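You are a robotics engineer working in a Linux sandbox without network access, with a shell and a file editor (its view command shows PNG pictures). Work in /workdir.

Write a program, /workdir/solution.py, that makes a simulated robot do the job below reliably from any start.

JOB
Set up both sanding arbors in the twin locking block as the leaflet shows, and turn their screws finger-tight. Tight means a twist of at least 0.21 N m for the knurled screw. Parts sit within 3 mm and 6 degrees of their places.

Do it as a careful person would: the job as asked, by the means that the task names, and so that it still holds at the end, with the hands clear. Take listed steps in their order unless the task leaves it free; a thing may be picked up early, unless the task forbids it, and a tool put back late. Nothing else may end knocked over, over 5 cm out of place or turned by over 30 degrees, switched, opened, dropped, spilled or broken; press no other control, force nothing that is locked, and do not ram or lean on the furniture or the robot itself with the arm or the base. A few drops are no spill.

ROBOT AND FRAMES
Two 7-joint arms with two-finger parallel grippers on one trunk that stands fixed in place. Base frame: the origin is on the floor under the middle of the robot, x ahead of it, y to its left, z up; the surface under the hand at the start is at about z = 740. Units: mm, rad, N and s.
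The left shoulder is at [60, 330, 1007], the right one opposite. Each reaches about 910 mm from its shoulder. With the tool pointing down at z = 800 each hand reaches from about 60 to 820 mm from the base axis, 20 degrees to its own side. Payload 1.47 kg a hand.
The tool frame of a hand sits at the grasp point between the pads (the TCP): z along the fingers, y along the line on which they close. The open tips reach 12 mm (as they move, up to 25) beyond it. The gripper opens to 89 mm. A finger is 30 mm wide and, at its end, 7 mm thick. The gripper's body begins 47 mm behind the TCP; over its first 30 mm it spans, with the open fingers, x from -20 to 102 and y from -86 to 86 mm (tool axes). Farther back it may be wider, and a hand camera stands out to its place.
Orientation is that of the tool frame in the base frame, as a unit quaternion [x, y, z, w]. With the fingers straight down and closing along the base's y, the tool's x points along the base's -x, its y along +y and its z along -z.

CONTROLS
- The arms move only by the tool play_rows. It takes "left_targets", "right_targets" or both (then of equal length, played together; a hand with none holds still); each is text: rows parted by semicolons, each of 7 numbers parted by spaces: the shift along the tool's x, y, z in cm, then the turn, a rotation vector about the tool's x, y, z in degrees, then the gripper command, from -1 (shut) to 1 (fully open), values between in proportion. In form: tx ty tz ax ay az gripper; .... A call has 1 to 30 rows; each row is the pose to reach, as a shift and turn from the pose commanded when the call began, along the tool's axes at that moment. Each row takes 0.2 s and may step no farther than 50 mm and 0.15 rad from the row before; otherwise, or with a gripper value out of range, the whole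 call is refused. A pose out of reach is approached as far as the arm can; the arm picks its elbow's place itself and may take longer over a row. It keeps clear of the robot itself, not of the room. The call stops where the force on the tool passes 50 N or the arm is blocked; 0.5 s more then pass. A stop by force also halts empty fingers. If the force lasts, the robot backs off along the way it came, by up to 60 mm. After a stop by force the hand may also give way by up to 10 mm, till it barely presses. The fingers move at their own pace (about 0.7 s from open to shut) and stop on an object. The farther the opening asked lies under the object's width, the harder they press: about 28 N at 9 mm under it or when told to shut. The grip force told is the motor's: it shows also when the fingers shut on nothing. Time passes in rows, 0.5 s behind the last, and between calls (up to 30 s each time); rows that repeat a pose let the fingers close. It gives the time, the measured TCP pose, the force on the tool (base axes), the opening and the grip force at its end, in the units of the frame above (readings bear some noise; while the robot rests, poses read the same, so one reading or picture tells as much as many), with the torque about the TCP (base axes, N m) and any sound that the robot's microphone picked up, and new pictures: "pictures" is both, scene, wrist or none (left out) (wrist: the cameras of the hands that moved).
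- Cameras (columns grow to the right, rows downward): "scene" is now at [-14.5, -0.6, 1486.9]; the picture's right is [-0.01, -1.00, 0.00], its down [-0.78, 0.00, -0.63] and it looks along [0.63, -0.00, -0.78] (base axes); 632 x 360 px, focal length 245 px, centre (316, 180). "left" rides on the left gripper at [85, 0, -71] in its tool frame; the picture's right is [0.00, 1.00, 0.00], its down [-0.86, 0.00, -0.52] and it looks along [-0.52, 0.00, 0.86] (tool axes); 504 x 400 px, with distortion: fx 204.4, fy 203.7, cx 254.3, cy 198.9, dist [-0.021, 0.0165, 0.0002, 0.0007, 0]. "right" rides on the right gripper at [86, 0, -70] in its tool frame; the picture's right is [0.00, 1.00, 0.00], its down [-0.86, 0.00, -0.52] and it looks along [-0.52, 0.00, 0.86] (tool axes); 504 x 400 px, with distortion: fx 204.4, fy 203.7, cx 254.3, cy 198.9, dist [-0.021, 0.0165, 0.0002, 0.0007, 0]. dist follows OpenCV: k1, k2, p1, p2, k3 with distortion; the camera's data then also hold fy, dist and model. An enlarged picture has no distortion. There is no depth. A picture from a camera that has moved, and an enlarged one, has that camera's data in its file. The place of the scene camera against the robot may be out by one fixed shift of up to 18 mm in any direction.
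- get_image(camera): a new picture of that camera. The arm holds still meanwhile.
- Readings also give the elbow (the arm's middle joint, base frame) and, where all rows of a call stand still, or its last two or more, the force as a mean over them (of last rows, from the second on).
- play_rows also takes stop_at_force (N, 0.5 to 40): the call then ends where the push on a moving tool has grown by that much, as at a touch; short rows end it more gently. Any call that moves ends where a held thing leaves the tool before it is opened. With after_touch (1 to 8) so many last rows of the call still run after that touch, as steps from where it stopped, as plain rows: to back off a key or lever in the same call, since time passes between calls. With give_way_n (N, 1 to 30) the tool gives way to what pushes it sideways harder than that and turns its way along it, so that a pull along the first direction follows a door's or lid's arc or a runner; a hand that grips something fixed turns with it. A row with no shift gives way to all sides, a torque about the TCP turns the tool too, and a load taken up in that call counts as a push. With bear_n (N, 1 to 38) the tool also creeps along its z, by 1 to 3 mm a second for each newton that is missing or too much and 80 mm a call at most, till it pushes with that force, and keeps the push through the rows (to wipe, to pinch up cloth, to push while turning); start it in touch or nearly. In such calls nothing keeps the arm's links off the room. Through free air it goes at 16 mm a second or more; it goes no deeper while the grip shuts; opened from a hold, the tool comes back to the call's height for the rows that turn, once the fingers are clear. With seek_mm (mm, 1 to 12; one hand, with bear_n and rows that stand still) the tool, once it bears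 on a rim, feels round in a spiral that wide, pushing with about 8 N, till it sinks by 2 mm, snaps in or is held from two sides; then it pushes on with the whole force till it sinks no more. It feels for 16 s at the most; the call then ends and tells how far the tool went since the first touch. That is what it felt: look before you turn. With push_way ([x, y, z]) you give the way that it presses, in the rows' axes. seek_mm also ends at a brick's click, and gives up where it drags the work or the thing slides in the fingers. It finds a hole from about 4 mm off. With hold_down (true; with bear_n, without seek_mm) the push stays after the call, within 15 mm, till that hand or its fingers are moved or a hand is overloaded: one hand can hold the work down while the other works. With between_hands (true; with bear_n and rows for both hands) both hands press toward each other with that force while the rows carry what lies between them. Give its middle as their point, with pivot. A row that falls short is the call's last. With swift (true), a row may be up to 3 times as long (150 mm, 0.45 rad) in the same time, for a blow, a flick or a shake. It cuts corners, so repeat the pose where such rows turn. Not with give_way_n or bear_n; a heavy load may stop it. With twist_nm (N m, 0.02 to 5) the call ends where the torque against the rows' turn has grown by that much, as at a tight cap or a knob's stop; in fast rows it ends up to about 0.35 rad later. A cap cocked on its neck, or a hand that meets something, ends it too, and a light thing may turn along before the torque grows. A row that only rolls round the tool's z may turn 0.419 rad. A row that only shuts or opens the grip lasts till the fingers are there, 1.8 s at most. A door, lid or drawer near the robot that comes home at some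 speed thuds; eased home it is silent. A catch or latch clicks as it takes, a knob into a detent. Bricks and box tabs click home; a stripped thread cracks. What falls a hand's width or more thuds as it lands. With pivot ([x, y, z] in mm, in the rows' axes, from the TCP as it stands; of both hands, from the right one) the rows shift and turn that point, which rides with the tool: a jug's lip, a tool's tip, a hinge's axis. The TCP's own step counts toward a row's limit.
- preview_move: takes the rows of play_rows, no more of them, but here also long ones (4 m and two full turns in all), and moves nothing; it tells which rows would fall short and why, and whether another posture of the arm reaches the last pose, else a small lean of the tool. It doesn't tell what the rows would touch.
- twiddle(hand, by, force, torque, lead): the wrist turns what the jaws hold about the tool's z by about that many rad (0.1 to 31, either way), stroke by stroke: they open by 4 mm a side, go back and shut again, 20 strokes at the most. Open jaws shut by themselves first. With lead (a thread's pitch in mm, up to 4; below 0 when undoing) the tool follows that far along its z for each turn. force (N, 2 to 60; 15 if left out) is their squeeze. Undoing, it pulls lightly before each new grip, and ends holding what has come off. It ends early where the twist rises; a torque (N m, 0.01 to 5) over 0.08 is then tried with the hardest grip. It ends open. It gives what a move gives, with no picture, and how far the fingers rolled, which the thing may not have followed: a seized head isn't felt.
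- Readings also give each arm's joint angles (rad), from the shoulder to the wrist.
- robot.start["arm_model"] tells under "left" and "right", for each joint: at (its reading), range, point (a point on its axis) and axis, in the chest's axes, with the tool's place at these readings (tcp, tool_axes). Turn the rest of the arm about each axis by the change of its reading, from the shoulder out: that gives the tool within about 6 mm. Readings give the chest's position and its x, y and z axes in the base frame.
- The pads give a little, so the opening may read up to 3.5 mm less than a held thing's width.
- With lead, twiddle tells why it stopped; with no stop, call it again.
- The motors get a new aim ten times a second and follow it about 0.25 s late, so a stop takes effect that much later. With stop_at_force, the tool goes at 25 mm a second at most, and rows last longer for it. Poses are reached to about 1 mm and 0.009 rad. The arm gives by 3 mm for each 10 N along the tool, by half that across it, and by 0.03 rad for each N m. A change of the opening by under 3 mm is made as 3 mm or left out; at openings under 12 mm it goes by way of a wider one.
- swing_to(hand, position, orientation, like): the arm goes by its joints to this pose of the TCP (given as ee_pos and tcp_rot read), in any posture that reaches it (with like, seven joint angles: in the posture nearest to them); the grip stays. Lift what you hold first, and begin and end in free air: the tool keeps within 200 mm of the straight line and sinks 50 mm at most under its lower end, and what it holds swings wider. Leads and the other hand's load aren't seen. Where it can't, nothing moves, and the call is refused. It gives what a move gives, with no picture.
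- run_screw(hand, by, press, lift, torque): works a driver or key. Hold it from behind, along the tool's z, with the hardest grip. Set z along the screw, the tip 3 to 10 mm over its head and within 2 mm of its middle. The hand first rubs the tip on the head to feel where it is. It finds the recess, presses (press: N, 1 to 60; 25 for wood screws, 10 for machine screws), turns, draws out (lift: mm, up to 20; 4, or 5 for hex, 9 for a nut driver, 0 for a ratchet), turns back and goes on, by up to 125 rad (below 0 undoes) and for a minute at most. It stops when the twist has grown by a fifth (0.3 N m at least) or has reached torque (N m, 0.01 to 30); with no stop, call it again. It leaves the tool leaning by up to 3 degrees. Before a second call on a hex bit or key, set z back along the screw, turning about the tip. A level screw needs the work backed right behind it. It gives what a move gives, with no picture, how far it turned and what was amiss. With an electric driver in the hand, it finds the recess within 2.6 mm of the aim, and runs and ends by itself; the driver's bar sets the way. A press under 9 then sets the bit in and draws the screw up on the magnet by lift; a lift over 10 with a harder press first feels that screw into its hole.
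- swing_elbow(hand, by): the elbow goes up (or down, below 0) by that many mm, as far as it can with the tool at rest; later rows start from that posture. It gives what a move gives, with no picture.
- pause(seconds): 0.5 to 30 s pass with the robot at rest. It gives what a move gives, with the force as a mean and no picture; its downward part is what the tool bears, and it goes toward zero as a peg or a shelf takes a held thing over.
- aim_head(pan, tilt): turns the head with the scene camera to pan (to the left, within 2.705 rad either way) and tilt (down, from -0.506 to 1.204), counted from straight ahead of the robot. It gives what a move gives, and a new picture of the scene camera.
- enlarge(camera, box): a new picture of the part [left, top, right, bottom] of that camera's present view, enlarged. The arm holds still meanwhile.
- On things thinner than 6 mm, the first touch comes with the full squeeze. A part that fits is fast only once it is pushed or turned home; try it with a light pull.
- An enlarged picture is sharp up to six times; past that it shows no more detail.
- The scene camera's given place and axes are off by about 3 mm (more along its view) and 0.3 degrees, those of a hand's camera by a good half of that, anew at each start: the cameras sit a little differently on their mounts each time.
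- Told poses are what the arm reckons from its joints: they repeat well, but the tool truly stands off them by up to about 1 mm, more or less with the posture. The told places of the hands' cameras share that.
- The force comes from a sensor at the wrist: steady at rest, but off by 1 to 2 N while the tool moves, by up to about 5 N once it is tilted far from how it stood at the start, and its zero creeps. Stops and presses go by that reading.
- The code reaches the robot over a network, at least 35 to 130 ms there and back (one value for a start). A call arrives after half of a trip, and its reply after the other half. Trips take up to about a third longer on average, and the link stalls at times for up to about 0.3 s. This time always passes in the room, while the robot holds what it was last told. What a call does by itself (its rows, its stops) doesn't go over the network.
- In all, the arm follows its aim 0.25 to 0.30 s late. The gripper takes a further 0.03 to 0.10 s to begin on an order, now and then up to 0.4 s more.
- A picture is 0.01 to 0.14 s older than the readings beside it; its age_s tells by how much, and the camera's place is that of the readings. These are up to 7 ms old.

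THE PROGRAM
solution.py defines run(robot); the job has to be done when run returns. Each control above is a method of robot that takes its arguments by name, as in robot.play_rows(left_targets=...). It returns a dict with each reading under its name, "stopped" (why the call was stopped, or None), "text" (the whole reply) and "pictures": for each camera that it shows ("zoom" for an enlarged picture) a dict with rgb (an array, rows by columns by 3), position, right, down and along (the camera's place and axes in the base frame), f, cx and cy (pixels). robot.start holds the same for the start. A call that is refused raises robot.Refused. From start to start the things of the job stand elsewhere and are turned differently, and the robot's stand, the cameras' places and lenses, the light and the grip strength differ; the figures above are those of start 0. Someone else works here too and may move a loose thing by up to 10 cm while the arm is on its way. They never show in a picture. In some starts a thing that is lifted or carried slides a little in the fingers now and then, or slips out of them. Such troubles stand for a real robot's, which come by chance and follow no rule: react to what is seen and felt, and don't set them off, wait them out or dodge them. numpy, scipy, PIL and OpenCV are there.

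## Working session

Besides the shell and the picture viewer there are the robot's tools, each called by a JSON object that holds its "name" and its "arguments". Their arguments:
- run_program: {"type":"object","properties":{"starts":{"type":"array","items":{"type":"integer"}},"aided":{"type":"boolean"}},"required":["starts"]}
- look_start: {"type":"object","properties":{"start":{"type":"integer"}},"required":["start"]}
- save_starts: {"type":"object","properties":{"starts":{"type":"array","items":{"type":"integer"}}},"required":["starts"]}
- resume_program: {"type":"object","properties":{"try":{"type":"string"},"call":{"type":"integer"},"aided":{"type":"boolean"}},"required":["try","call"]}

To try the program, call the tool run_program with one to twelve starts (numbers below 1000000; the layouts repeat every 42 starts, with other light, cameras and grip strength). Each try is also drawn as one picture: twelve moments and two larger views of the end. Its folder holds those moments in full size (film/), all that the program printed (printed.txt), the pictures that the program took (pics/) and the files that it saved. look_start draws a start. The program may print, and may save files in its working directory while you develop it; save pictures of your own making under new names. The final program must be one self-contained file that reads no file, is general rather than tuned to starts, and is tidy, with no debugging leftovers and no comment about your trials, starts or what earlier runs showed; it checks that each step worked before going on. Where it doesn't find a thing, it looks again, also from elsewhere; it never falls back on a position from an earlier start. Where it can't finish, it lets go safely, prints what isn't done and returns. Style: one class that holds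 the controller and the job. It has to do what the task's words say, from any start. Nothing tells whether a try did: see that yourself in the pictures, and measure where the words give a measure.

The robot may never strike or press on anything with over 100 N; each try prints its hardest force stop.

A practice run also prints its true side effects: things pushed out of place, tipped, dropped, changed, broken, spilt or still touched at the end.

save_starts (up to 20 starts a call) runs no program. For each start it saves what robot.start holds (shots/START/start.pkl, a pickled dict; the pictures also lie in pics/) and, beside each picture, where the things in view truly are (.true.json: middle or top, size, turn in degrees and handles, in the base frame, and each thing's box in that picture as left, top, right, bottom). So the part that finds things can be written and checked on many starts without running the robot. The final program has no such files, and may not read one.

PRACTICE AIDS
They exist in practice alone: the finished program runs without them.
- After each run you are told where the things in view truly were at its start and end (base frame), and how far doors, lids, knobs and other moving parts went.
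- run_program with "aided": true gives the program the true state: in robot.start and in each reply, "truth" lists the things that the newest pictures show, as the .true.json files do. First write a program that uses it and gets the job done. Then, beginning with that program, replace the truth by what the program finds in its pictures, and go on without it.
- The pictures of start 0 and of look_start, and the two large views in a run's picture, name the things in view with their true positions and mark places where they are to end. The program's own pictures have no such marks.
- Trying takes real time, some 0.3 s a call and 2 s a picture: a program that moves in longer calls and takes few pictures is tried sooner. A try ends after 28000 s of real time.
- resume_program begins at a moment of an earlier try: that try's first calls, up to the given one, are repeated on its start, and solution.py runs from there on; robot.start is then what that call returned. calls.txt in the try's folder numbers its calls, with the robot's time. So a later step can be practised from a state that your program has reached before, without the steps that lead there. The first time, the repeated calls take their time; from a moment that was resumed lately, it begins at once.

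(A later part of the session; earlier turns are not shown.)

View /tmp/m.png

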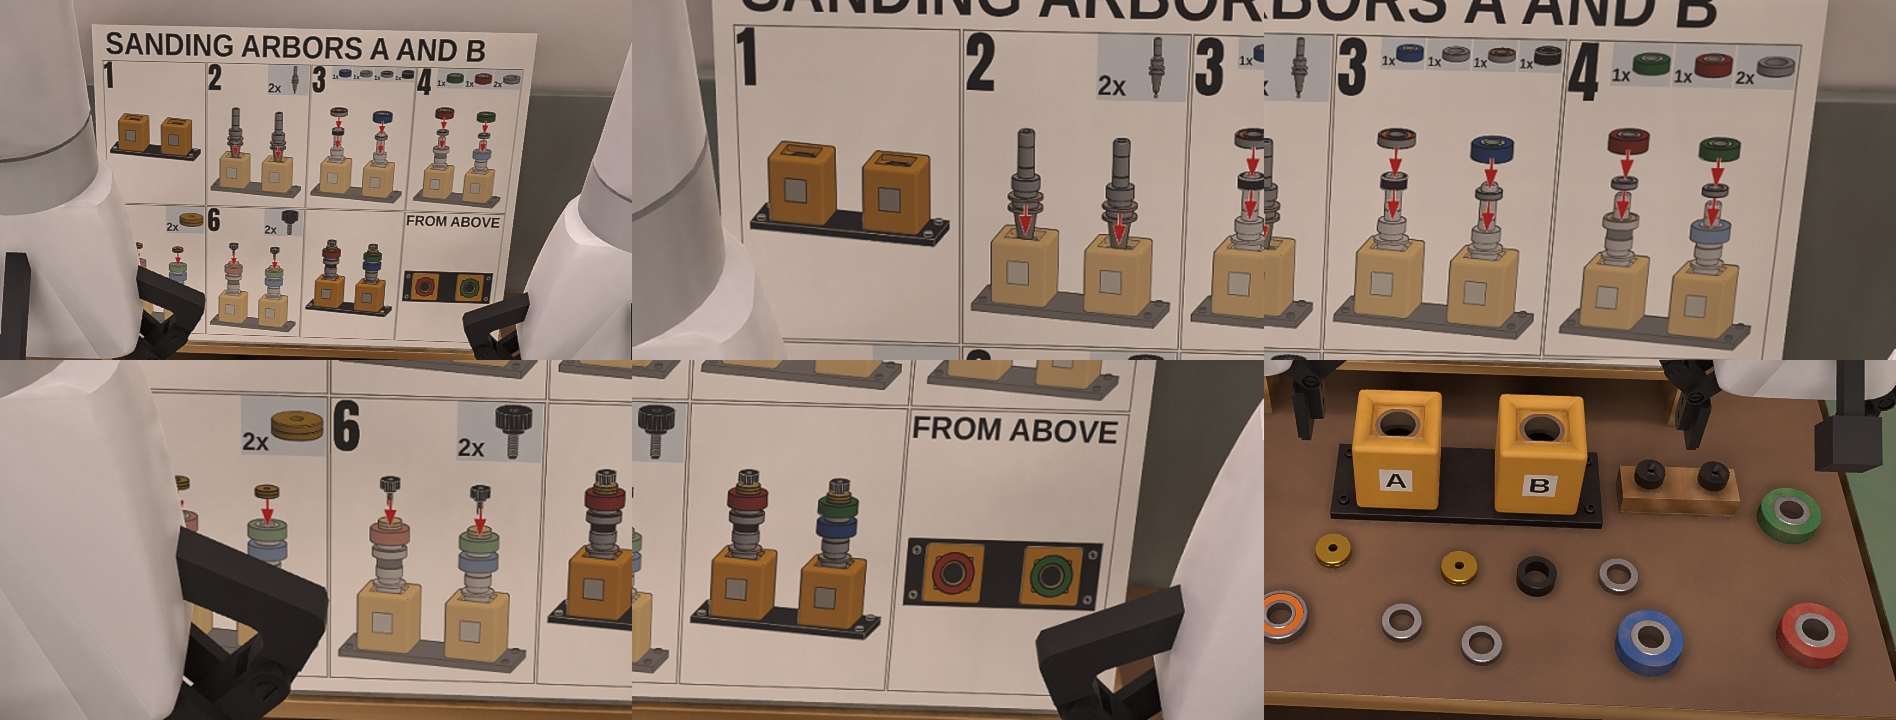

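{"name": "run_program", "arguments": {"starts": [126,127,128,129,130,131,132,133,134,135,142,151]}}

```text
start 126: the program ran to its end; ended at 1243 s after 602 calls; force stops 0; side effects: none; picture: runs/035_start126/film.png
truly, at the start (base frame, mm): long arbor middle [568.0, 267.0, 835.0], turned -66.0 degrees; black distance ring middle [509.0, -66.0, 747.0], turned 103.0 degrees; guide bearing middle [426.0, 178.0, 746.0], turned 125.0 degrees; silver distance ring middle [481.0, -137.0, 744.0], turned 116.0 degrees; red sanding drum middle [441.0, -310.0, 750.0], turned 104.0 degrees; cup washer middle [549.0, 155.0, 745.0], turned 97.0 degrees; long arbor middle [651.0, 303.0, 835.0], turned -41.0 degrees; silver distance ring middle [466.0, 24.0, 744.0], turned 81.0 degrees; blue sanding drum middle [434.0, -205.0, 750.0], turned 88.0 degrees; silver distance ring middle [425.0, -71.0, 744.0], turned 105.0 degrees; green polishing drum middle [528.0, -259.0, 749.0], turned 85.0 degrees; cup washer middle [500.0, 94.0, 745.0], turned 95.0 degrees; knurled screw middle [644.0, -221.0, 764.0], turned 67.0 degrees; knurled screw middle [620.0, -276.0, 764.0], turned 67.0 degrees; screw stand middle [632.0, -249.0, 753.0], turned -113.0 degrees; arbor leaflet middle [787.0, -17.0, 953.0], turned -90.0 degrees
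truly, at the end (base frame, mm): long arbor middle [598.0, -83.0, 843.0], turned -92.0 degrees; black distance ring middle [598.0, 49.0, 877.0], turned 99.0 degrees; guide bearing middle [598.0, 49.0, 891.0], turned 115.0 degrees; silver distance ring middle [598.0, -83.0, 874.0], turned 132.0 degrees; red sanding drum middle [598.0, 49.0, 916.0], turned 117.0 degrees; cup washer middle [597.0, 49.0, 930.0], turned -7.0 degrees; long arbor middle [598.0, 49.0, 843.0], turned -92.0 degrees; silver distance ring middle [598.0, 49.0, 901.0], turned 81.0 degrees; blue sanding drum middle [597.0, -83.0, 889.0], turned 85.0 degrees; silver distance ring middle [598.0, -83.0, 903.0], turned 82.0 degrees; green polishing drum middle [598.0, -83.0, 916.0], turned 86.0 degrees; cup washer middle [598.0, -83.0, 930.0], turned 73.0 degrees; knurled screw middle [598.0, 49.0, 934.0], turned -17.0 degrees; knurled screw middle [598.0, -83.0, 934.0], turned -60.0 degrees; brown mailer left inner wall middle [348.0, -524.0, 741.0], turned to 0.0 degrees (shut 90.0, open 0.0); left sprung finger middle [537.0, 620.0, 849.0], turned to -0.0 degrees (shut 0.0, open 16.0)
truly, parts that move: left sprung finger turns from 0 (shut) to 16 (open) degrees: -0 at the start, -0 to -0 on the way, -0 at the end; brown mailer left inner wall turns from 90 (shut) to 0 (open) degrees: 0 at the start, 0 to 0 on the way, 0 at the end; brown mailer left wall top turns from 90 (shut) to 0 (open) degrees: 0 at the start, 0 to 0 on the way, 0 at the end

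start 127: the program ran to its end; ended at 1237 s after 601 calls; force stops 0; side effects: none; picture: runs/035_start127/film.png
truly, at the start (base frame, mm): long arbor middle [485.0, 242.0, 835.0], turned -85.0 degrees; black distance ring middle [483.0, -79.0, 747.0], turned 95.0 degrees; guide bearing middle [441.0, 145.0, 746.0], turned 95.0 degrees; silver distance ring middle [423.0, -97.0, 744.0], turned 82.0 degrees; red sanding drum middle [422.0, -283.0, 750.0], turned 98.0 degrees; cup washer middle [512.0, 71.0, 745.0], turned 98.0 degrees; long arbor middle [575.0, 250.0, 835.0], turned -60.0 degrees; silver distance ring middle [559.0, 155.0, 744.0], turned 117.0 degrees; blue sanding drum middle [434.0, -170.0, 750.0], turned 72.0 degrees; silver distance ring middle [410.0, -31.0, 744.0], turned 102.0 degrees; green polishing drum middle [518.0, -312.0, 749.0], turned 117.0 degrees; cup washer middle [488.0, -20.0, 745.0], turned 109.0 degrees; knurled screw middle [629.0, -205.0, 764.0], turned 66.0 degrees; knurled screw middle [605.0, -259.0, 764.0], turned 66.0 degrees; screw stand middle [617.0, -232.0, 753.0], turned -114.0 degrees; arbor stand middle [530.0, 246.0, 780.0], turned -85.0 degrees
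truly, at the end (base frame, mm): long arbor middle [598.0, -83.0, 843.0], turned -92.0 degrees; black distance ring middle [598.0, 49.0, 877.0], turned 118.0 degrees; guide bearing middle [598.0, 49.0, 891.0], turned 34.0 degrees; silver distance ring middle [598.0, -83.0, 874.0], turned 124.0 degrees; red sanding drum middle [598.0, 49.0, 916.0], turned 103.0 degrees; cup washer middle [598.0, 49.0, 930.0], turned 78.0 degrees; long arbor middle [598.0, 49.0, 843.0], turned -92.0 degrees; silver distance ring middle [598.0, 49.0, 901.0], turned 28.0 degrees; blue sanding drum middle [598.0, -83.0, 889.0], turned 59.0 degrees; silver distance ring middle [598.0, -83.0, 903.0], turned 68.0 degrees; green polishing drum middle [598.0, -84.0, 917.0], turned 121.0 degrees; cup washer middle [598.0, -83.0, 930.0], turned 72.0 degrees; knurled screw middle [598.0, 49.0, 934.0], turned -24.0 degrees; knurled screw middle [598.0, -83.0, 934.0], turned -67.0 degrees; brown mailer left inner wall middle [348.0, -524.0, 741.0], turned to 0.0 degrees (shut 90.0, open 0.0); left sprung finger middle [537.0, 620.0, 849.0], turned to -0.0 degrees (shut 0.0, open 16.0)
truly, parts that move: left sprung finger turns from 0 (shut) to 16 (open) degrees: -0 at the start, -0 to -0 on the way, -0 at the end; brown mailer left inner wall turns from 90 (shut) to 0 (open) degrees: 0 at the start, 0 to 0 on the way, 0 at the end; brown mailer left wall top turns from 90 (shut) to 0 (open) degrees: 0 at the start, 0 to 0 on the way, 0 at the end

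start 128: the program ran to its end; ended at 1266 s after 641 calls; force stops 0; side effects: none; picture: runs/035_start128/film.png
truly, at the start (base frame, mm): long arbor middle [436.0, 242.0, 835.0], turned -84.0 degrees; black distance ring middle [510.0, -71.0, 747.0], turned 78.0 degrees; guide bearing middle [436.0, 104.0, 746.0], turned 105.0 degrees; silver distance ring middle [494.0, -143.0, 744.0], turned 96.0 degrees; red sanding drum middle [446.0, -325.0, 750.0], turned 118.0 degrees; cup washer middle [520.0, 127.0, 745.0], turned 126.0 degrees; long arbor middle [525.0, 252.0, 835.0], turned -59.0 degrees; silver distance ring middle [418.0, 22.0, 744.0], turned 118.0 degrees; blue sanding drum middle [428.0, -221.0, 750.0], turned 81.0 degrees; silver distance ring middle [419.0, -117.0, 744.0], turned 107.0 degrees; green polishing drum middle [545.0, -281.0, 749.0], turned 84.0 degrees; cup washer middle [485.0, 34.0, 745.0], turned 89.0 degrees; knurled screw middle [625.0, -253.0, 764.0], turned 88.0 degrees; knurled screw middle [623.0, -313.0, 764.0], turned 88.0 degrees; arbor stand middle [480.0, 247.0, 780.0], turned -84.0 degrees; screw stand middle [624.0, -283.0, 753.0], turned -92.0 degrees
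truly, at the end (base frame, mm): long arbor middle [598.0, -82.0, 843.0], turned -92.0 degrees; black distance ring middle [598.0, 49.0, 877.0], turned 63.0 degrees; guide bearing middle [598.0, 49.0, 891.0], turned 115.0 degrees; silver distance ring middle [598.0, -82.0, 874.0], turned 89.0 degrees; red sanding drum middle [598.0, 49.0, 916.0], turned 131.0 degrees; cup washer middle [598.0, 49.0, 930.0], turned 108.0 degrees; long arbor middle [598.0, 49.0, 843.0], turned -92.0 degrees; silver distance ring middle [598.0, 49.0, 901.0], turned 119.0 degrees; blue sanding drum middle [598.0, -82.0, 889.0], turned 79.0 degrees; silver distance ring middle [598.0, -82.0, 903.0], turned 87.0 degrees; green polishing drum middle [598.0, -82.0, 916.0], turned 85.0 degrees; cup washer middle [598.0, -83.0, 930.0], turned 52.0 degrees; knurled screw middle [598.0, 49.0, 934.0], turned -12.0 degrees; knurled screw middle [598.0, -82.0, 934.0], turned -34.0 degrees; arbor stand middle [480.0, 247.0, 780.0], turned -84.0 degrees; brown mailer left inner wall middle [348.0, -524.0, 741.0], turned to 0.0 degrees (shut 90.0, open 0.0)
truly, parts that move: brown mailer left inner wall turns from 90 (shut) to 0 (open) degrees: 0 at the start, 0 to 0 on the way, 0 at the end; left sprung finger turns from 0 (shut) to 16 (open) degrees: -0 at the start, -0 to -0 on the way, -0 at the end; brown mailer left lid wing turns from 90 (shut) to 0 (open) degrees: 0 at the start, 0 to 0 on the way, 0 at the end

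start 129: the program ran to its end; ended at 1232 s after 609 calls; force stops 0; side effects: none; picture: runs/035_start129/film.png
truly, at the start (base frame, mm): long arbor middle [470.0, 240.0, 835.0], turned -91.0 degrees; black distance ring middle [500.0, -76.0, 747.0], turned 114.0 degrees; guide bearing middle [443.0, 109.0, 746.0], turned 103.0 degrees; silver distance ring middle [543.0, -190.0, 744.0], turned 95.0 degrees; red sanding drum middle [448.0, -293.0, 750.0], turned 88.0 degrees; cup washer middle [619.0, 154.0, 745.0], turned 110.0 degrees; long arbor middle [560.0, 239.0, 835.0], turned -66.0 degrees; silver distance ring middle [409.0, 30.0, 744.0], turned 105.0 degrees; blue sanding drum middle [424.0, -138.0, 750.0], turned 92.0 degrees; silver distance ring middle [402.0, -70.0, 744.0], turned 89.0 degrees; green polishing drum middle [541.0, -285.0, 749.0], turned 108.0 degrees; cup washer middle [498.0, 31.0, 745.0], turned 60.0 degrees; knurled screw middle [642.0, -198.0, 764.0], turned 79.0 degrees; knurled screw middle [630.0, -257.0, 764.0], turned 79.0 degrees; arbor stand middle [515.0, 240.0, 780.0], turned -91.0 degrees; arbor leaflet middle [783.0, -19.0, 953.0], turned -90.0 degrees
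truly, at the end (base frame, mm): long arbor middle [598.0, -83.0, 843.0], turned -91.0 degrees; black distance ring middle [598.0, 49.0, 877.0], turned 126.0 degrees; guide bearing middle [598.0, 48.0, 891.0], turned 119.0 degrees; silver distance ring middle [598.0, -83.0, 874.0], turned 164.0 degrees; red sanding drum middle [598.0, 48.0, 916.0], turned 97.0 degrees; cup washer middle [598.0, 49.0, 930.0], turned 113.0 degrees; long arbor middle [598.0, 49.0, 843.0], turned -92.0 degrees; silver distance ring middle [598.0, 48.0, 901.0], turned 108.0 degrees; blue sanding drum middle [598.0, -83.0, 889.0], turned 107.0 degrees; silver distance ring middle [598.0, -83.0, 903.0], turned 67.0 degrees; green polishing drum middle [598.0, -83.0, 916.0], turned 109.0 degrees; cup washer middle [598.0, -83.0, 930.0], turned 31.0 degrees; knurled screw middle [598.0, 49.0, 934.0], turned -10.0 degrees; knurled screw middle [598.0, -83.0, 934.0], turned -48.0 degrees; brown mailer left inner wall middle [348.0, -524.0, 741.0], turned to 0.0 degrees (shut 90.0, open 0.0); left sprung finger middle [537.0, 620.0, 849.0], turned to -0.0 degrees (shut 0.0, open 16.0)
truly, parts that move: left sprung finger turns from 0 (shut) to 16 (open) degrees: -0 at the start, -0 to -0 on the way, -0 at the end; brown mailer left inner wall turns from 90 (shut) to 0 (open) degrees: 0 at the start, 0 to 0 on the way, 0 at the end

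start 130: the program ran to its end; ended at 1296 s after 635 calls; force stops 0; side effects: none; picture: runs/035_start130/film.png
truly, at the start (base frame, mm): long arbor middle [499.0, 244.0, 835.0], turned -78.0 degrees; black distance ring middle [491.0, -83.0, 747.0], turned 108.0 degrees; guide bearing middle [437.0, 145.0, 746.0], turned 87.0 degrees; silver distance ring middle [496.0, -158.0, 744.0], turned 68.0 degrees; red sanding drum middle [438.0, -320.0, 750.0], turned 59.0 degrees; cup washer middle [512.0, 106.0, 745.0], turned 57.0 degrees; long arbor middle [587.0, 263.0, 835.0], turned -53.0 degrees; silver distance ring middle [437.0, 37.0, 744.0], turned 62.0 degrees; blue sanding drum middle [424.0, -178.0, 750.0], turned 101.0 degrees; silver distance ring middle [418.0, -34.0, 744.0], turned 110.0 degrees; green polishing drum middle [571.0, -324.0, 749.0], turned 80.0 degrees; cup washer middle [498.0, -12.0, 745.0], turned 99.0 degrees; knurled screw middle [593.0, -189.0, 764.0], turned 90.0 degrees; knurled screw middle [593.0, -249.0, 764.0], turned 90.0 degrees; arbor stand middle [543.0, 254.0, 780.0], turned -78.0 degrees; screw stand middle [593.0, -219.0, 753.0], turned -90.0 degrees
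truly, at the end (base frame, mm): long arbor middle [598.0, -82.0, 843.0], turned -92.0 degrees; black distance ring middle [598.0, 48.0, 877.0], turned 109.0 degrees; guide bearing middle [598.0, 48.0, 891.0], turned 68.0 degrees; silver distance ring middle [598.0, -83.0, 874.0], turned 64.0 degrees; red sanding drum middle [598.0, 49.0, 916.0], turned 77.0 degrees; cup washer middle [598.0, 48.0, 930.0], turned 34.0 degrees; long arbor middle [598.0, 48.0, 843.0], turned -92.0 degrees; silver distance ring middle [598.0, 49.0, 901.0], turned 67.0 degrees; blue sanding drum middle [598.0, -83.0, 889.0], turned -41.0 degrees; silver distance ring middle [598.0, -83.0, 903.0], turned 80.0 degrees; green polishing drum middle [598.0, -83.0, 917.0], turned 130.0 degrees; cup washer middle [598.0, -83.0, 930.0], turned 66.0 degrees; knurled screw middle [598.0, 48.0, 934.0], turned -120.0 degrees; knurled screw middle [598.0, -82.0, 934.0], turned -36.0 degrees; brown mailer left inner wall middle [348.0, -524.0, 741.0], turned to 0.0 degrees (shut 90.0, open 0.0); left sprung finger middle [537.0, 620.0, 849.0], turned to -0.0 degrees (shut 0.0, open 16.0)
truly, parts that move: left sprung finger turns from 0 (shut) to 16 (open) degrees: -0 at the start, -0 to -0 on the way, -0 at the end; brown mailer left inner wall turns from 90 (shut) to 0 (open) degrees: 0 at the start, 0 to 0 on the way, 0 at the end; brown mailer left wall top turns from 90 (shut) to 0 (open) degrees: 0 at the start, 0 to 0 on the way, 0 at the end; brown mailer left lid wing turns from 90 (shut) to 0 (open) degrees: 0 at the start, 0 to 0 on the way, 0 at the end

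start 131: the program ran to its end; ended at 1199 s after 590 calls; force stops 0; side effects: none; picture: runs/035_start131/film.png
truly, at the start (base frame, mm): long arbor middle [441.0, 265.0, 835.0], turned -77.0 degrees; black distance ring middle [499.0, -58.0, 747.0], turned 68.0 degrees; guide bearing middle [521.0, 169.0, 746.0], turned 106.0 degrees; silver distance ring middle [438.0, -115.0, 744.0], turned 83.0 degrees; red sanding drum middle [433.0, -316.0, 750.0], turned 86.0 degrees; cup washer middle [510.0, 89.0, 745.0], turned 87.0 degrees; long arbor middle [528.0, 285.0, 835.0], turned -52.0 degrees; silver distance ring middle [425.0, 22.0, 744.0], turned 87.0 degrees; blue sanding drum middle [434.0, -190.0, 750.0], turned 91.0 degrees; silver distance ring middle [410.0, -57.0, 744.0], turned 76.0 degrees; green polishing drum middle [522.0, -217.0, 749.0], turned 120.0 degrees; cup washer middle [482.0, 0.0, 745.0], turned 81.0 degrees; knurled screw middle [631.0, -266.0, 764.0], turned 108.0 degrees; knurled screw middle [649.0, -323.0, 764.0], turned 108.0 degrees; arbor stand middle [484.0, 275.0, 780.0], turned -77.0 degrees; arbor leaflet middle [787.0, -17.0, 953.0], turned -90.0 degrees
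truly, at the end (base frame, mm): long arbor middle [598.0, -82.0, 843.0], turned -92.0 degrees; black distance ring middle [598.0, 49.0, 877.0], turned 65.0 degrees; guide bearing middle [598.0, 48.0, 891.0], turned 27.0 degrees; silver distance ring middle [598.0, -82.0, 874.0], turned 129.0 degrees; red sanding drum middle [598.0, 49.0, 916.0], turned 103.0 degrees; cup washer middle [598.0, 48.0, 930.0], turned 78.0 degrees; long arbor middle [598.0, 49.0, 843.0], turned -92.0 degrees; silver distance ring middle [598.0, 49.0, 901.0], turned 92.0 degrees; blue sanding drum middle [598.0, -82.0, 889.0], turned 75.0 degrees; silver distance ring middle [598.0, -82.0, 903.0], turned 45.0 degrees; green polishing drum middle [598.0, -82.0, 916.0], turned 107.0 degrees; cup washer middle [598.0, -82.0, 930.0], turned 41.0 degrees; knurled screw middle [598.0, 49.0, 934.0], turned 39.0 degrees; knurled screw middle [598.0, -82.0, 934.0], turned -18.0 degrees; arbor stand middle [484.0, 275.0, 780.0], turned -77.0 degrees; brown mailer left inner wall middle [348.0, -524.0, 741.0], turned to 0.0 degrees (shut 90.0, open 0.0)
truly, parts that move: left sprung finger turns from 0 (shut) to 16 (open) degrees: -0 at the start, -0 to -0 on the way, -0 at the end; brown mailer left inner wall turns from 90 (shut) to 0 (open) degrees: 0 at the start, 0 to 0 on the way, 0 at the end; brown mailer left wall top turns from 90 (shut) to 0 (open) degrees: 0 at the start, 0 to 0 on the way, 0 at the end; brown mailer left lid wing turns from 90 (shut) to 0 (open) degrees: 0 at the start, 0 to 0 on the way, 0 at the end

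start 132: the program ran to its end; ended at 1237 s after 590 calls; force stops 0; side effects: none; picture: runs/035_start132/film.png
truly, at the start (base frame, mm): long arbor middle [480.0, 250.0, 835.0], turned -63.0 degrees; black distance ring middle [489.0, -64.0, 747.0], turned 87.0 degrees; guide bearing middle [426.0, 148.0, 746.0], turned 85.0 degrees; silver distance ring middle [494.0, -136.0, 744.0], turned 75.0 degrees; red sanding drum middle [509.0, -342.0, 750.0], turned 89.0 degrees; cup washer middle [490.0, 78.0, 745.0], turned 117.0 degrees; long arbor middle [560.0, 290.0, 835.0], turned -38.0 degrees; silver distance ring middle [418.0, 36.0, 744.0], turned 107.0 degrees; blue sanding drum middle [432.0, -209.0, 750.0], turned 71.0 degrees; silver distance ring middle [428.0, -79.0, 744.0], turned 76.0 degrees; green polishing drum middle [527.0, -235.0, 749.0], turned 96.0 degrees; cup washer middle [509.0, -7.0, 745.0], turned 92.0 degrees; knurled screw middle [614.0, -211.0, 764.0], turned 94.0 degrees; knurled screw middle [618.0, -271.0, 764.0], turned 94.0 degrees; arbor stand middle [520.0, 270.0, 780.0], turned -63.0 degrees; scrap tray middle [518.0, 473.0, 755.0], turned -90.0 degrees
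truly, at the end (base frame, mm): long arbor middle [598.0, -82.0, 843.0], turned -92.0 degrees; black distance ring middle [598.0, 49.0, 877.0], turned 78.0 degrees; guide bearing middle [598.0, 48.0, 891.0], turned 66.0 degrees; silver distance ring middle [598.0, -82.0, 874.0], turned 67.0 degrees; red sanding drum middle [598.0, 48.0, 916.0], turned -160.0 degrees; cup washer middle [598.0, 48.0, 930.0], turned 107.0 degrees; long arbor middle [598.0, 49.0, 843.0], turned -92.0 degrees; silver distance ring middle [598.0, 49.0, 901.0], turned 118.0 degrees; blue sanding drum middle [598.0, -82.0, 889.0], turned 65.0 degrees; silver distance ring middle [598.0, -82.0, 903.0], turned 51.0 degrees; green polishing drum middle [598.0, -82.0, 916.0], turned 91.0 degrees; cup washer middle [598.0, -82.0, 930.0], turned 73.0 degrees; knurled screw middle [598.0, 49.0, 934.0], turned -3.0 degrees; knurled screw middle [598.0, -82.0, 934.0], turned -36.0 degrees; brown mailer left inner wall middle [348.0, -524.0, 741.0], turned to 0.0 degrees (shut 90.0, open 0.0); arbor stand middle [520.0, 270.0, 780.0], turned -63.0 degrees
truly, parts that move: left sprung finger turns from 0 (shut) to 16 (open) degrees: -0 at the start, -0 to -0 on the way, -0 at the end; brown mailer left inner wall turns from 90 (shut) to 0 (open) degrees: 0 at the start, 0 to 0 on the way, 0 at the end; brown mailer left wall top turns from 90 (shut) to 0 (open) degrees: 0 at the start, 0 to 0 on the way, 0 at the end

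start 133: the program ran to its end; ended at 1201 s after 577 calls; force stops 0; side effects: none; picture: runs/035_start133/film.png
truly, at the start (base frame, mm): long arbor middle [495.0, 251.0, 835.0], turned -63.0 degrees; black distance ring middle [499.0, -53.0, 747.0], turned 119.0 degrees; guide bearing middle [444.0, 127.0, 746.0], turned 66.0 degrees; silver distance ring middle [534.0, -203.0, 744.0], turned 103.0 degrees; red sanding drum middle [423.0, -319.0, 750.0], turned 97.0 degrees; cup washer middle [530.0, 159.0, 745.0], turned 102.0 degrees; long arbor middle [575.0, 292.0, 835.0], turned -38.0 degrees; silver distance ring middle [420.0, 15.0, 744.0], turned 80.0 degrees; blue sanding drum middle [448.0, -216.0, 750.0], turned 81.0 degrees; silver distance ring middle [476.0, -115.0, 744.0], turned 78.0 degrees; green polishing drum middle [521.0, -315.0, 749.0], turned 85.0 degrees; cup washer middle [486.0, 23.0, 745.0], turned 89.0 degrees; knurled screw middle [613.0, -228.0, 764.0], turned 107.0 degrees; knurled screw middle [631.0, -285.0, 764.0], turned 107.0 degrees; arbor stand middle [535.0, 272.0, 780.0], turned -63.0 degrees; screw stand middle [622.0, -256.0, 753.0], turned -73.0 degrees
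truly, at the end (base frame, mm): long arbor middle [598.0, -83.0, 843.0], turned -92.0 degrees; black distance ring middle [598.0, 49.0, 877.0], turned 144.0 degrees; guide bearing middle [598.0, 49.0, 891.0], turned 56.0 degrees; silver distance ring middle [598.0, -84.0, 874.0], turned 103.0 degrees; red sanding drum middle [598.0, 49.0, 916.0], turned 111.0 degrees; cup washer middle [598.0, 49.0, 930.0], turned -16.0 degrees; long arbor middle [598.0, 49.0, 843.0], turned -92.0 degrees; silver distance ring middle [598.0, 49.0, 901.0], turned 85.0 degrees; blue sanding drum middle [598.0, -84.0, 889.0], turned 76.0 degrees; silver distance ring middle [598.0, -83.0, 903.0], turned 60.0 degrees; green polishing drum middle [598.0, -84.0, 916.0], turned 88.0 degrees; cup washer middle [598.0, -84.0, 930.0], turned 50.0 degrees; knurled screw middle [598.0, 49.0, 934.0], turned 33.0 degrees; knurled screw middle [598.0, -83.0, 934.0], turned -18.0 degrees; brown mailer left inner wall middle [348.0, -524.0, 741.0], turned to 0.0 degrees (shut 90.0, open 0.0); arbor stand middle [535.0, 272.0, 780.0], turned -63.0 degrees
truly, parts that move: left sprung finger turns from 0 (shut) to 16 (open) degrees: -0 at the start, -0 to -0 on the way, -0 at the end; brown mailer left inner wall turns from 90 (shut) to 0 (open) degrees: 0 at the start, 0 to 0 on the way, 0 at the end; brown mailer left wall top turns from 90 (shut) to 0 (open) degrees: 0 at the start, 0 to 0 on the way, 0 at the end

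start 134: the program ran to its end; ended at 1180 s after 586 calls; force stops 0; side effects: none; picture: runs/035_start134/film.png
truly, at the start (base frame, mm): long arbor middle [511.0, 310.0, 835.0], turned -110.0 degrees; black distance ring middle [498.0, -58.0, 747.0], turned 78.0 degrees; guide bearing middle [441.0, 130.0, 746.0], turned 114.0 degrees; silver distance ring middle [506.0, -120.0, 744.0], turned 94.0 degrees; red sanding drum middle [423.0, -299.0, 750.0], turned 100.0 degrees; cup washer middle [554.0, 156.0, 745.0], turned 94.0 degrees; long arbor middle [596.0, 279.0, 835.0], turned -85.0 degrees; silver distance ring middle [437.0, 49.0, 744.0], turned 93.0 degrees; blue sanding drum middle [431.0, -168.0, 750.0], turned 119.0 degrees; silver distance ring middle [417.0, -21.0, 744.0], turned 93.0 degrees; green polishing drum middle [546.0, -215.0, 749.0], turned 99.0 degrees; cup washer middle [508.0, 10.0, 745.0], turned 124.0 degrees; knurled screw middle [642.0, -198.0, 764.0], turned 76.0 degrees; knurled screw middle [628.0, -256.0, 764.0], turned 76.0 degrees; arbor stand middle [554.0, 294.0, 780.0], turned -110.0 degrees; scrap tray middle [518.0, 473.0, 755.0], turned -90.0 degrees
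truly, at the end (base frame, mm): long arbor middle [598.0, -82.0, 843.0], turned -92.0 degrees; black distance ring middle [598.0, 49.0, 877.0], turned 89.0 degrees; guide bearing middle [598.0, 48.0, 891.0], turned 113.0 degrees; silver distance ring middle [598.0, -82.0, 874.0], turned 77.0 degrees; red sanding drum middle [598.0, 49.0, 916.0], turned 118.0 degrees; cup washer middle [598.0, 49.0, 930.0], turned 7.0 degrees; long arbor middle [598.0, 49.0, 843.0], turned -92.0 degrees; silver distance ring middle [598.0, 49.0, 901.0], turned 97.0 degrees; blue sanding drum middle [598.0, -82.0, 889.0], turned 176.0 degrees; silver distance ring middle [598.0, -82.0, 903.0], turned 61.0 degrees; green polishing drum middle [598.0, -82.0, 916.0], turned 91.0 degrees; cup washer middle [598.0, -82.0, 930.0], turned 88.0 degrees; knurled screw middle [598.0, 49.0, 934.0], turned -3.0 degrees; knurled screw middle [598.0, -82.0, 934.0], turned -53.0 degrees; brown mailer left inner wall middle [348.0, -524.0, 741.0], turned to 0.0 degrees (shut 90.0, open 0.0); left sprung finger middle [537.0, 620.0, 849.0], turned to -0.0 degrees (shut 0.0, open 16.0)
truly, parts that move: left sprung finger turns from 0 (shut) to 16 (open) degrees: -0 at the start, -0 to -0 on the way, -0 at the end; brown mailer left inner wall turns from 90 (shut) to 0 (open) degrees: 0 at the start, 0 to 0 on the way, 0 at the end; brown mailer left wall top turns from 90 (shut) to 0 (open) degrees: 0 at the start, 0 to 0 on the way, 0 at the end

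start 135: the program ran to its end; ended at 1224 s after 572 calls; force stops 0; side effects: none; picture: runs/035_start135/film.png
truly, at the start (base frame, mm): long arbor middle [501.0, 274.0, 835.0], turned -104.0 degrees; black distance ring middle [489.0, -82.0, 747.0], turned 102.0 degrees; guide bearing middle [447.0, 148.0, 746.0], turned 105.0 degrees; silver distance ring middle [571.0, -198.0, 744.0], turned 95.0 degrees; red sanding drum middle [420.0, -300.0, 750.0], turned 82.0 degrees; cup washer middle [518.0, 110.0, 745.0], turned 87.0 degrees; long arbor middle [588.0, 252.0, 835.0], turned -79.0 degrees; silver distance ring middle [450.0, 48.0, 744.0], turned 95.0 degrees; blue sanding drum middle [443.0, -210.0, 750.0], turned 77.0 degrees; silver distance ring middle [404.0, -63.0, 744.0], turned 93.0 degrees; green polishing drum middle [540.0, -318.0, 749.0], turned 106.0 degrees; cup washer middle [485.0, -17.0, 745.0], turned 76.0 degrees; knurled screw middle [702.0, -276.0, 764.0], turned 84.0 degrees; knurled screw middle [696.0, -336.0, 764.0], turned 84.0 degrees; arbor stand middle [544.0, 263.0, 780.0], turned -104.0 degrees; arbor leaflet middle [787.0, -17.0, 953.0], turned -90.0 degrees
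truly, at the end (base frame, mm): long arbor middle [598.0, -82.0, 843.0], turned -92.0 degrees; black distance ring middle [598.0, 49.0, 877.0], turned 100.0 degrees; guide bearing middle [598.0, 48.0, 891.0], turned 98.0 degrees; silver distance ring middle [598.0, -82.0, 874.0], turned 131.0 degrees; red sanding drum middle [598.0, 49.0, 916.0], turned 95.0 degrees; cup washer middle [598.0, 48.0, 930.0], turned 67.0 degrees; long arbor middle [598.0, 49.0, 843.0], turned -92.0 degrees; silver distance ring middle [598.0, 48.0, 901.0], turned 95.0 degrees; blue sanding drum middle [598.0, -82.0, 889.0], turned 69.0 degrees; silver distance ring middle [598.0, -82.0, 903.0], turned 65.0 degrees; green polishing drum middle [598.0, -82.0, 916.0], turned 108.0 degrees; cup washer middle [598.0, -82.0, 930.0], turned 39.0 degrees; knurled screw middle [598.0, 49.0, 934.0], turned -103.0 degrees; knurled screw middle [598.0, -82.0, 934.0], turned -40.0 degrees; brown mailer left inner wall middle [348.0, -524.0, 741.0], turned to 0.0 degrees (shut 90.0, open 0.0); left sprung finger middle [537.0, 620.0, 849.0], turned to -0.0 degrees (shut 0.0, open 16.0)
truly, parts that move: left sprung finger turns from 0 (shut) to 16 (open) degrees: -0 at the start, -0 to -0 on the way, -0 at the end; brown mailer left inner wall turns from 90 (shut) to 0 (open) degrees: 0 at the start, 0 to 0 on the way, 0 at the end; brown mailer left wall top turns from 90 (shut) to 0 (open) degrees: 0 at the start, 0 to 0 on the way, 0 at the end; brown mailer left lid wing turns from 90 (shut) to 0 (open) degrees: 0 at the start, 0 to 0 on the way, 0 at the end

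start 142: the program ran to its end; ended at 1512 s after 744 calls; force stops 0; side effects: none; picture: runs/035_start142/film.png
truly, at the start (base frame, mm): long arbor middle [486.0, 271.0, 835.0], turned -107.0 degrees; black distance ring middle [503.0, -70.0, 747.0], turned 94.0 degrees; guide bearing middle [424.0, 131.0, 746.0], turned 67.0 degrees; silver distance ring middle [455.0, -131.0, 744.0], turned 91.0 degrees; red sanding drum middle [429.0, -315.0, 750.0], turned 73.0 degrees; cup washer middle [568.0, 155.0, 745.0], turned 84.0 degrees; long arbor middle [572.0, 246.0, 835.0], turned -82.0 degrees; silver distance ring middle [495.0, 123.0, 744.0], turned 97.0 degrees; blue sanding drum middle [433.0, -222.0, 750.0], turned 120.0 degrees; silver distance ring middle [413.0, 13.0, 744.0], turned 68.0 degrees; green polishing drum middle [517.0, -239.0, 749.0], turned 95.0 degrees; cup washer middle [505.0, -5.0, 745.0], turned 91.0 degrees; knurled screw middle [621.0, -283.0, 764.0], turned 125.0 degrees; knurled screw middle [656.0, -332.0, 764.0], turned 125.0 degrees; arbor stand middle [529.0, 258.0, 780.0], turned -107.0 degrees; scrap tray middle [518.0, 473.0, 755.0], turned -90.0 degrees
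truly, at the end (base frame, mm): long arbor middle [598.0, -83.0, 843.0], turned -92.0 degrees; black distance ring middle [598.0, 48.0, 877.0], turned 114.0 degrees; guide bearing middle [598.0, 49.0, 891.0], turned 70.0 degrees; silver distance ring middle [598.0, -83.0, 874.0], turned 72.0 degrees; red sanding drum middle [598.0, 49.0, 916.0], turned 51.0 degrees; cup washer middle [598.0, 49.0, 930.0], turned 5.0 degrees; long arbor middle [598.0, 49.0, 843.0], turned -92.0 degrees; silver distance ring middle [598.0, 49.0, 901.0], turned 82.0 degrees; blue sanding drum middle [598.0, -84.0, 889.0], turned 131.0 degrees; silver distance ring middle [598.0, -83.0, 903.0], turned 30.0 degrees; green polishing drum middle [598.0, -83.0, 916.0], turned 85.0 degrees; cup washer middle [598.0, -83.0, 930.0], turned 49.0 degrees; knurled screw middle [598.0, 49.0, 934.0], turned 33.0 degrees; knurled screw middle [598.0, -83.0, 934.0], turned -5.0 degrees; brown mailer left inner wall middle [348.0, -524.0, 741.0], turned to 0.0 degrees (shut 90.0, open 0.0); left sprung finger middle [537.0, 620.0, 849.0], turned to -0.0 degrees (shut 0.0, open 16.0)
truly, parts that move: left sprung finger turns from 0 (shut) to 16 (open) degrees: -0 at the start, -0 to -0 on the way, -0 at the end; brown mailer left inner wall turns from 90 (shut) to 0 (open) degrees: 0 at the start, 0 to 0 on the way, 0 at the end; brown mailer left wall top turns from 90 (shut) to 0 (open) degrees: 0 at the start, 0 to 0 on the way, 0 at the end; brown mailer left lid wing turns from 90 (shut) to 0 (open) degrees: 0 at the start, 0 to 0 on the way, 0 at the end

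start 151: the program ran to its end; ended at 371 s after 216 calls; force stops 0; side effects: none; picture: runs/035_start151/film.png
truly, at the start (base frame, mm): long arbor middle [662.0, 178.0, 835.0], turned -83.0 degrees; black distance ring middle [599.0, -185.0, 747.0], turned 103.0 degrees; guide bearing middle [653.0, 85.0, 746.0], turned 75.0 degrees; silver distance ring middle [602.0, -291.0, 744.0], turned 93.0 degrees; red sanding drum middle [538.0, -416.0, 750.0], turned 89.0 degrees; cup washer middle [584.0, 18.0, 745.0], turned 92.0 degrees; long arbor middle [752.0, 189.0, 835.0], turned -58.0 degrees; silver distance ring middle [547.0, -81.0, 744.0], turned 87.0 degrees; blue sanding drum middle [533.0, -258.0, 750.0], turned 98.0 degrees; silver distance ring middle [533.0, -157.0, 744.0], turned 96.0 degrees; green polishing drum middle [676.0, -366.0, 749.0], turned 78.0 degrees; cup washer middle [610.0, -62.0, 745.0], turned 101.0 degrees; knurled screw middle [757.0, -304.0, 764.0], turned 94.0 degrees; knurled screw middle [761.0, -364.0, 764.0], turned 94.0 degrees; arbor stand middle [707.0, 184.0, 780.0], turned -83.0 degrees; scrap tray middle [618.0, 373.0, 755.0], turned -90.0 degrees
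truly, at the end (base frame, mm): long arbor middle [698.0, -183.0, 843.0], turned -90.0 degrees; black distance ring middle [698.0, -51.0, 877.0], turned 108.0 degrees; guide bearing middle [698.0, -51.0, 895.0], turned 18.0 degrees; silver distance ring middle [602.0, -291.0, 744.0], turned 93.0 degrees; red sanding drum middle [538.0, -416.0, 750.0], turned 89.0 degrees; cup washer middle [584.0, 18.0, 745.0], turned 92.0 degrees; long arbor middle [698.0, -51.0, 843.0], turned -92.0 degrees; silver distance ring middle [547.0, -81.0, 744.0], turned 87.0 degrees; blue sanding drum middle [533.0, -258.0, 750.0], turned 98.0 degrees; silver distance ring middle [533.0, -157.0, 744.0], turned 96.0 degrees; green polishing drum middle [676.0, -366.0, 749.0], turned 78.0 degrees; cup washer middle [610.0, -62.0, 745.0], turned 101.0 degrees; knurled screw middle [757.0, -304.0, 764.0], turned 94.0 degrees; knurled screw middle [761.0, -364.0, 764.0], turned 94.0 degrees; left sprung finger middle [637.0, 520.0, 849.0], turned to -0.0 degrees (shut 0.0, open 16.0); right sprung finger middle [637.0, 570.0, 849.0], turned to -0.0 degrees (shut 0.0, open 16.0)
truly, parts that move: left sprung finger turns from 0 (shut) to 16 (open) degrees: -0 at the start, -0 to -0 on the way, -0 at the end; right sprung finger turns from 0 (shut) to 16 (open) degrees: -0 at the start, -0 to -0 on the way, -0 at the end
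Stopped: the bearing is stuck on arbor A. Not done: bearing on A, silver ring on B, blue drum on B, silver ring on A, red drum on A, silver ring on B, green drum on B, washer on A, washer on B, screw on A, screw on B
```

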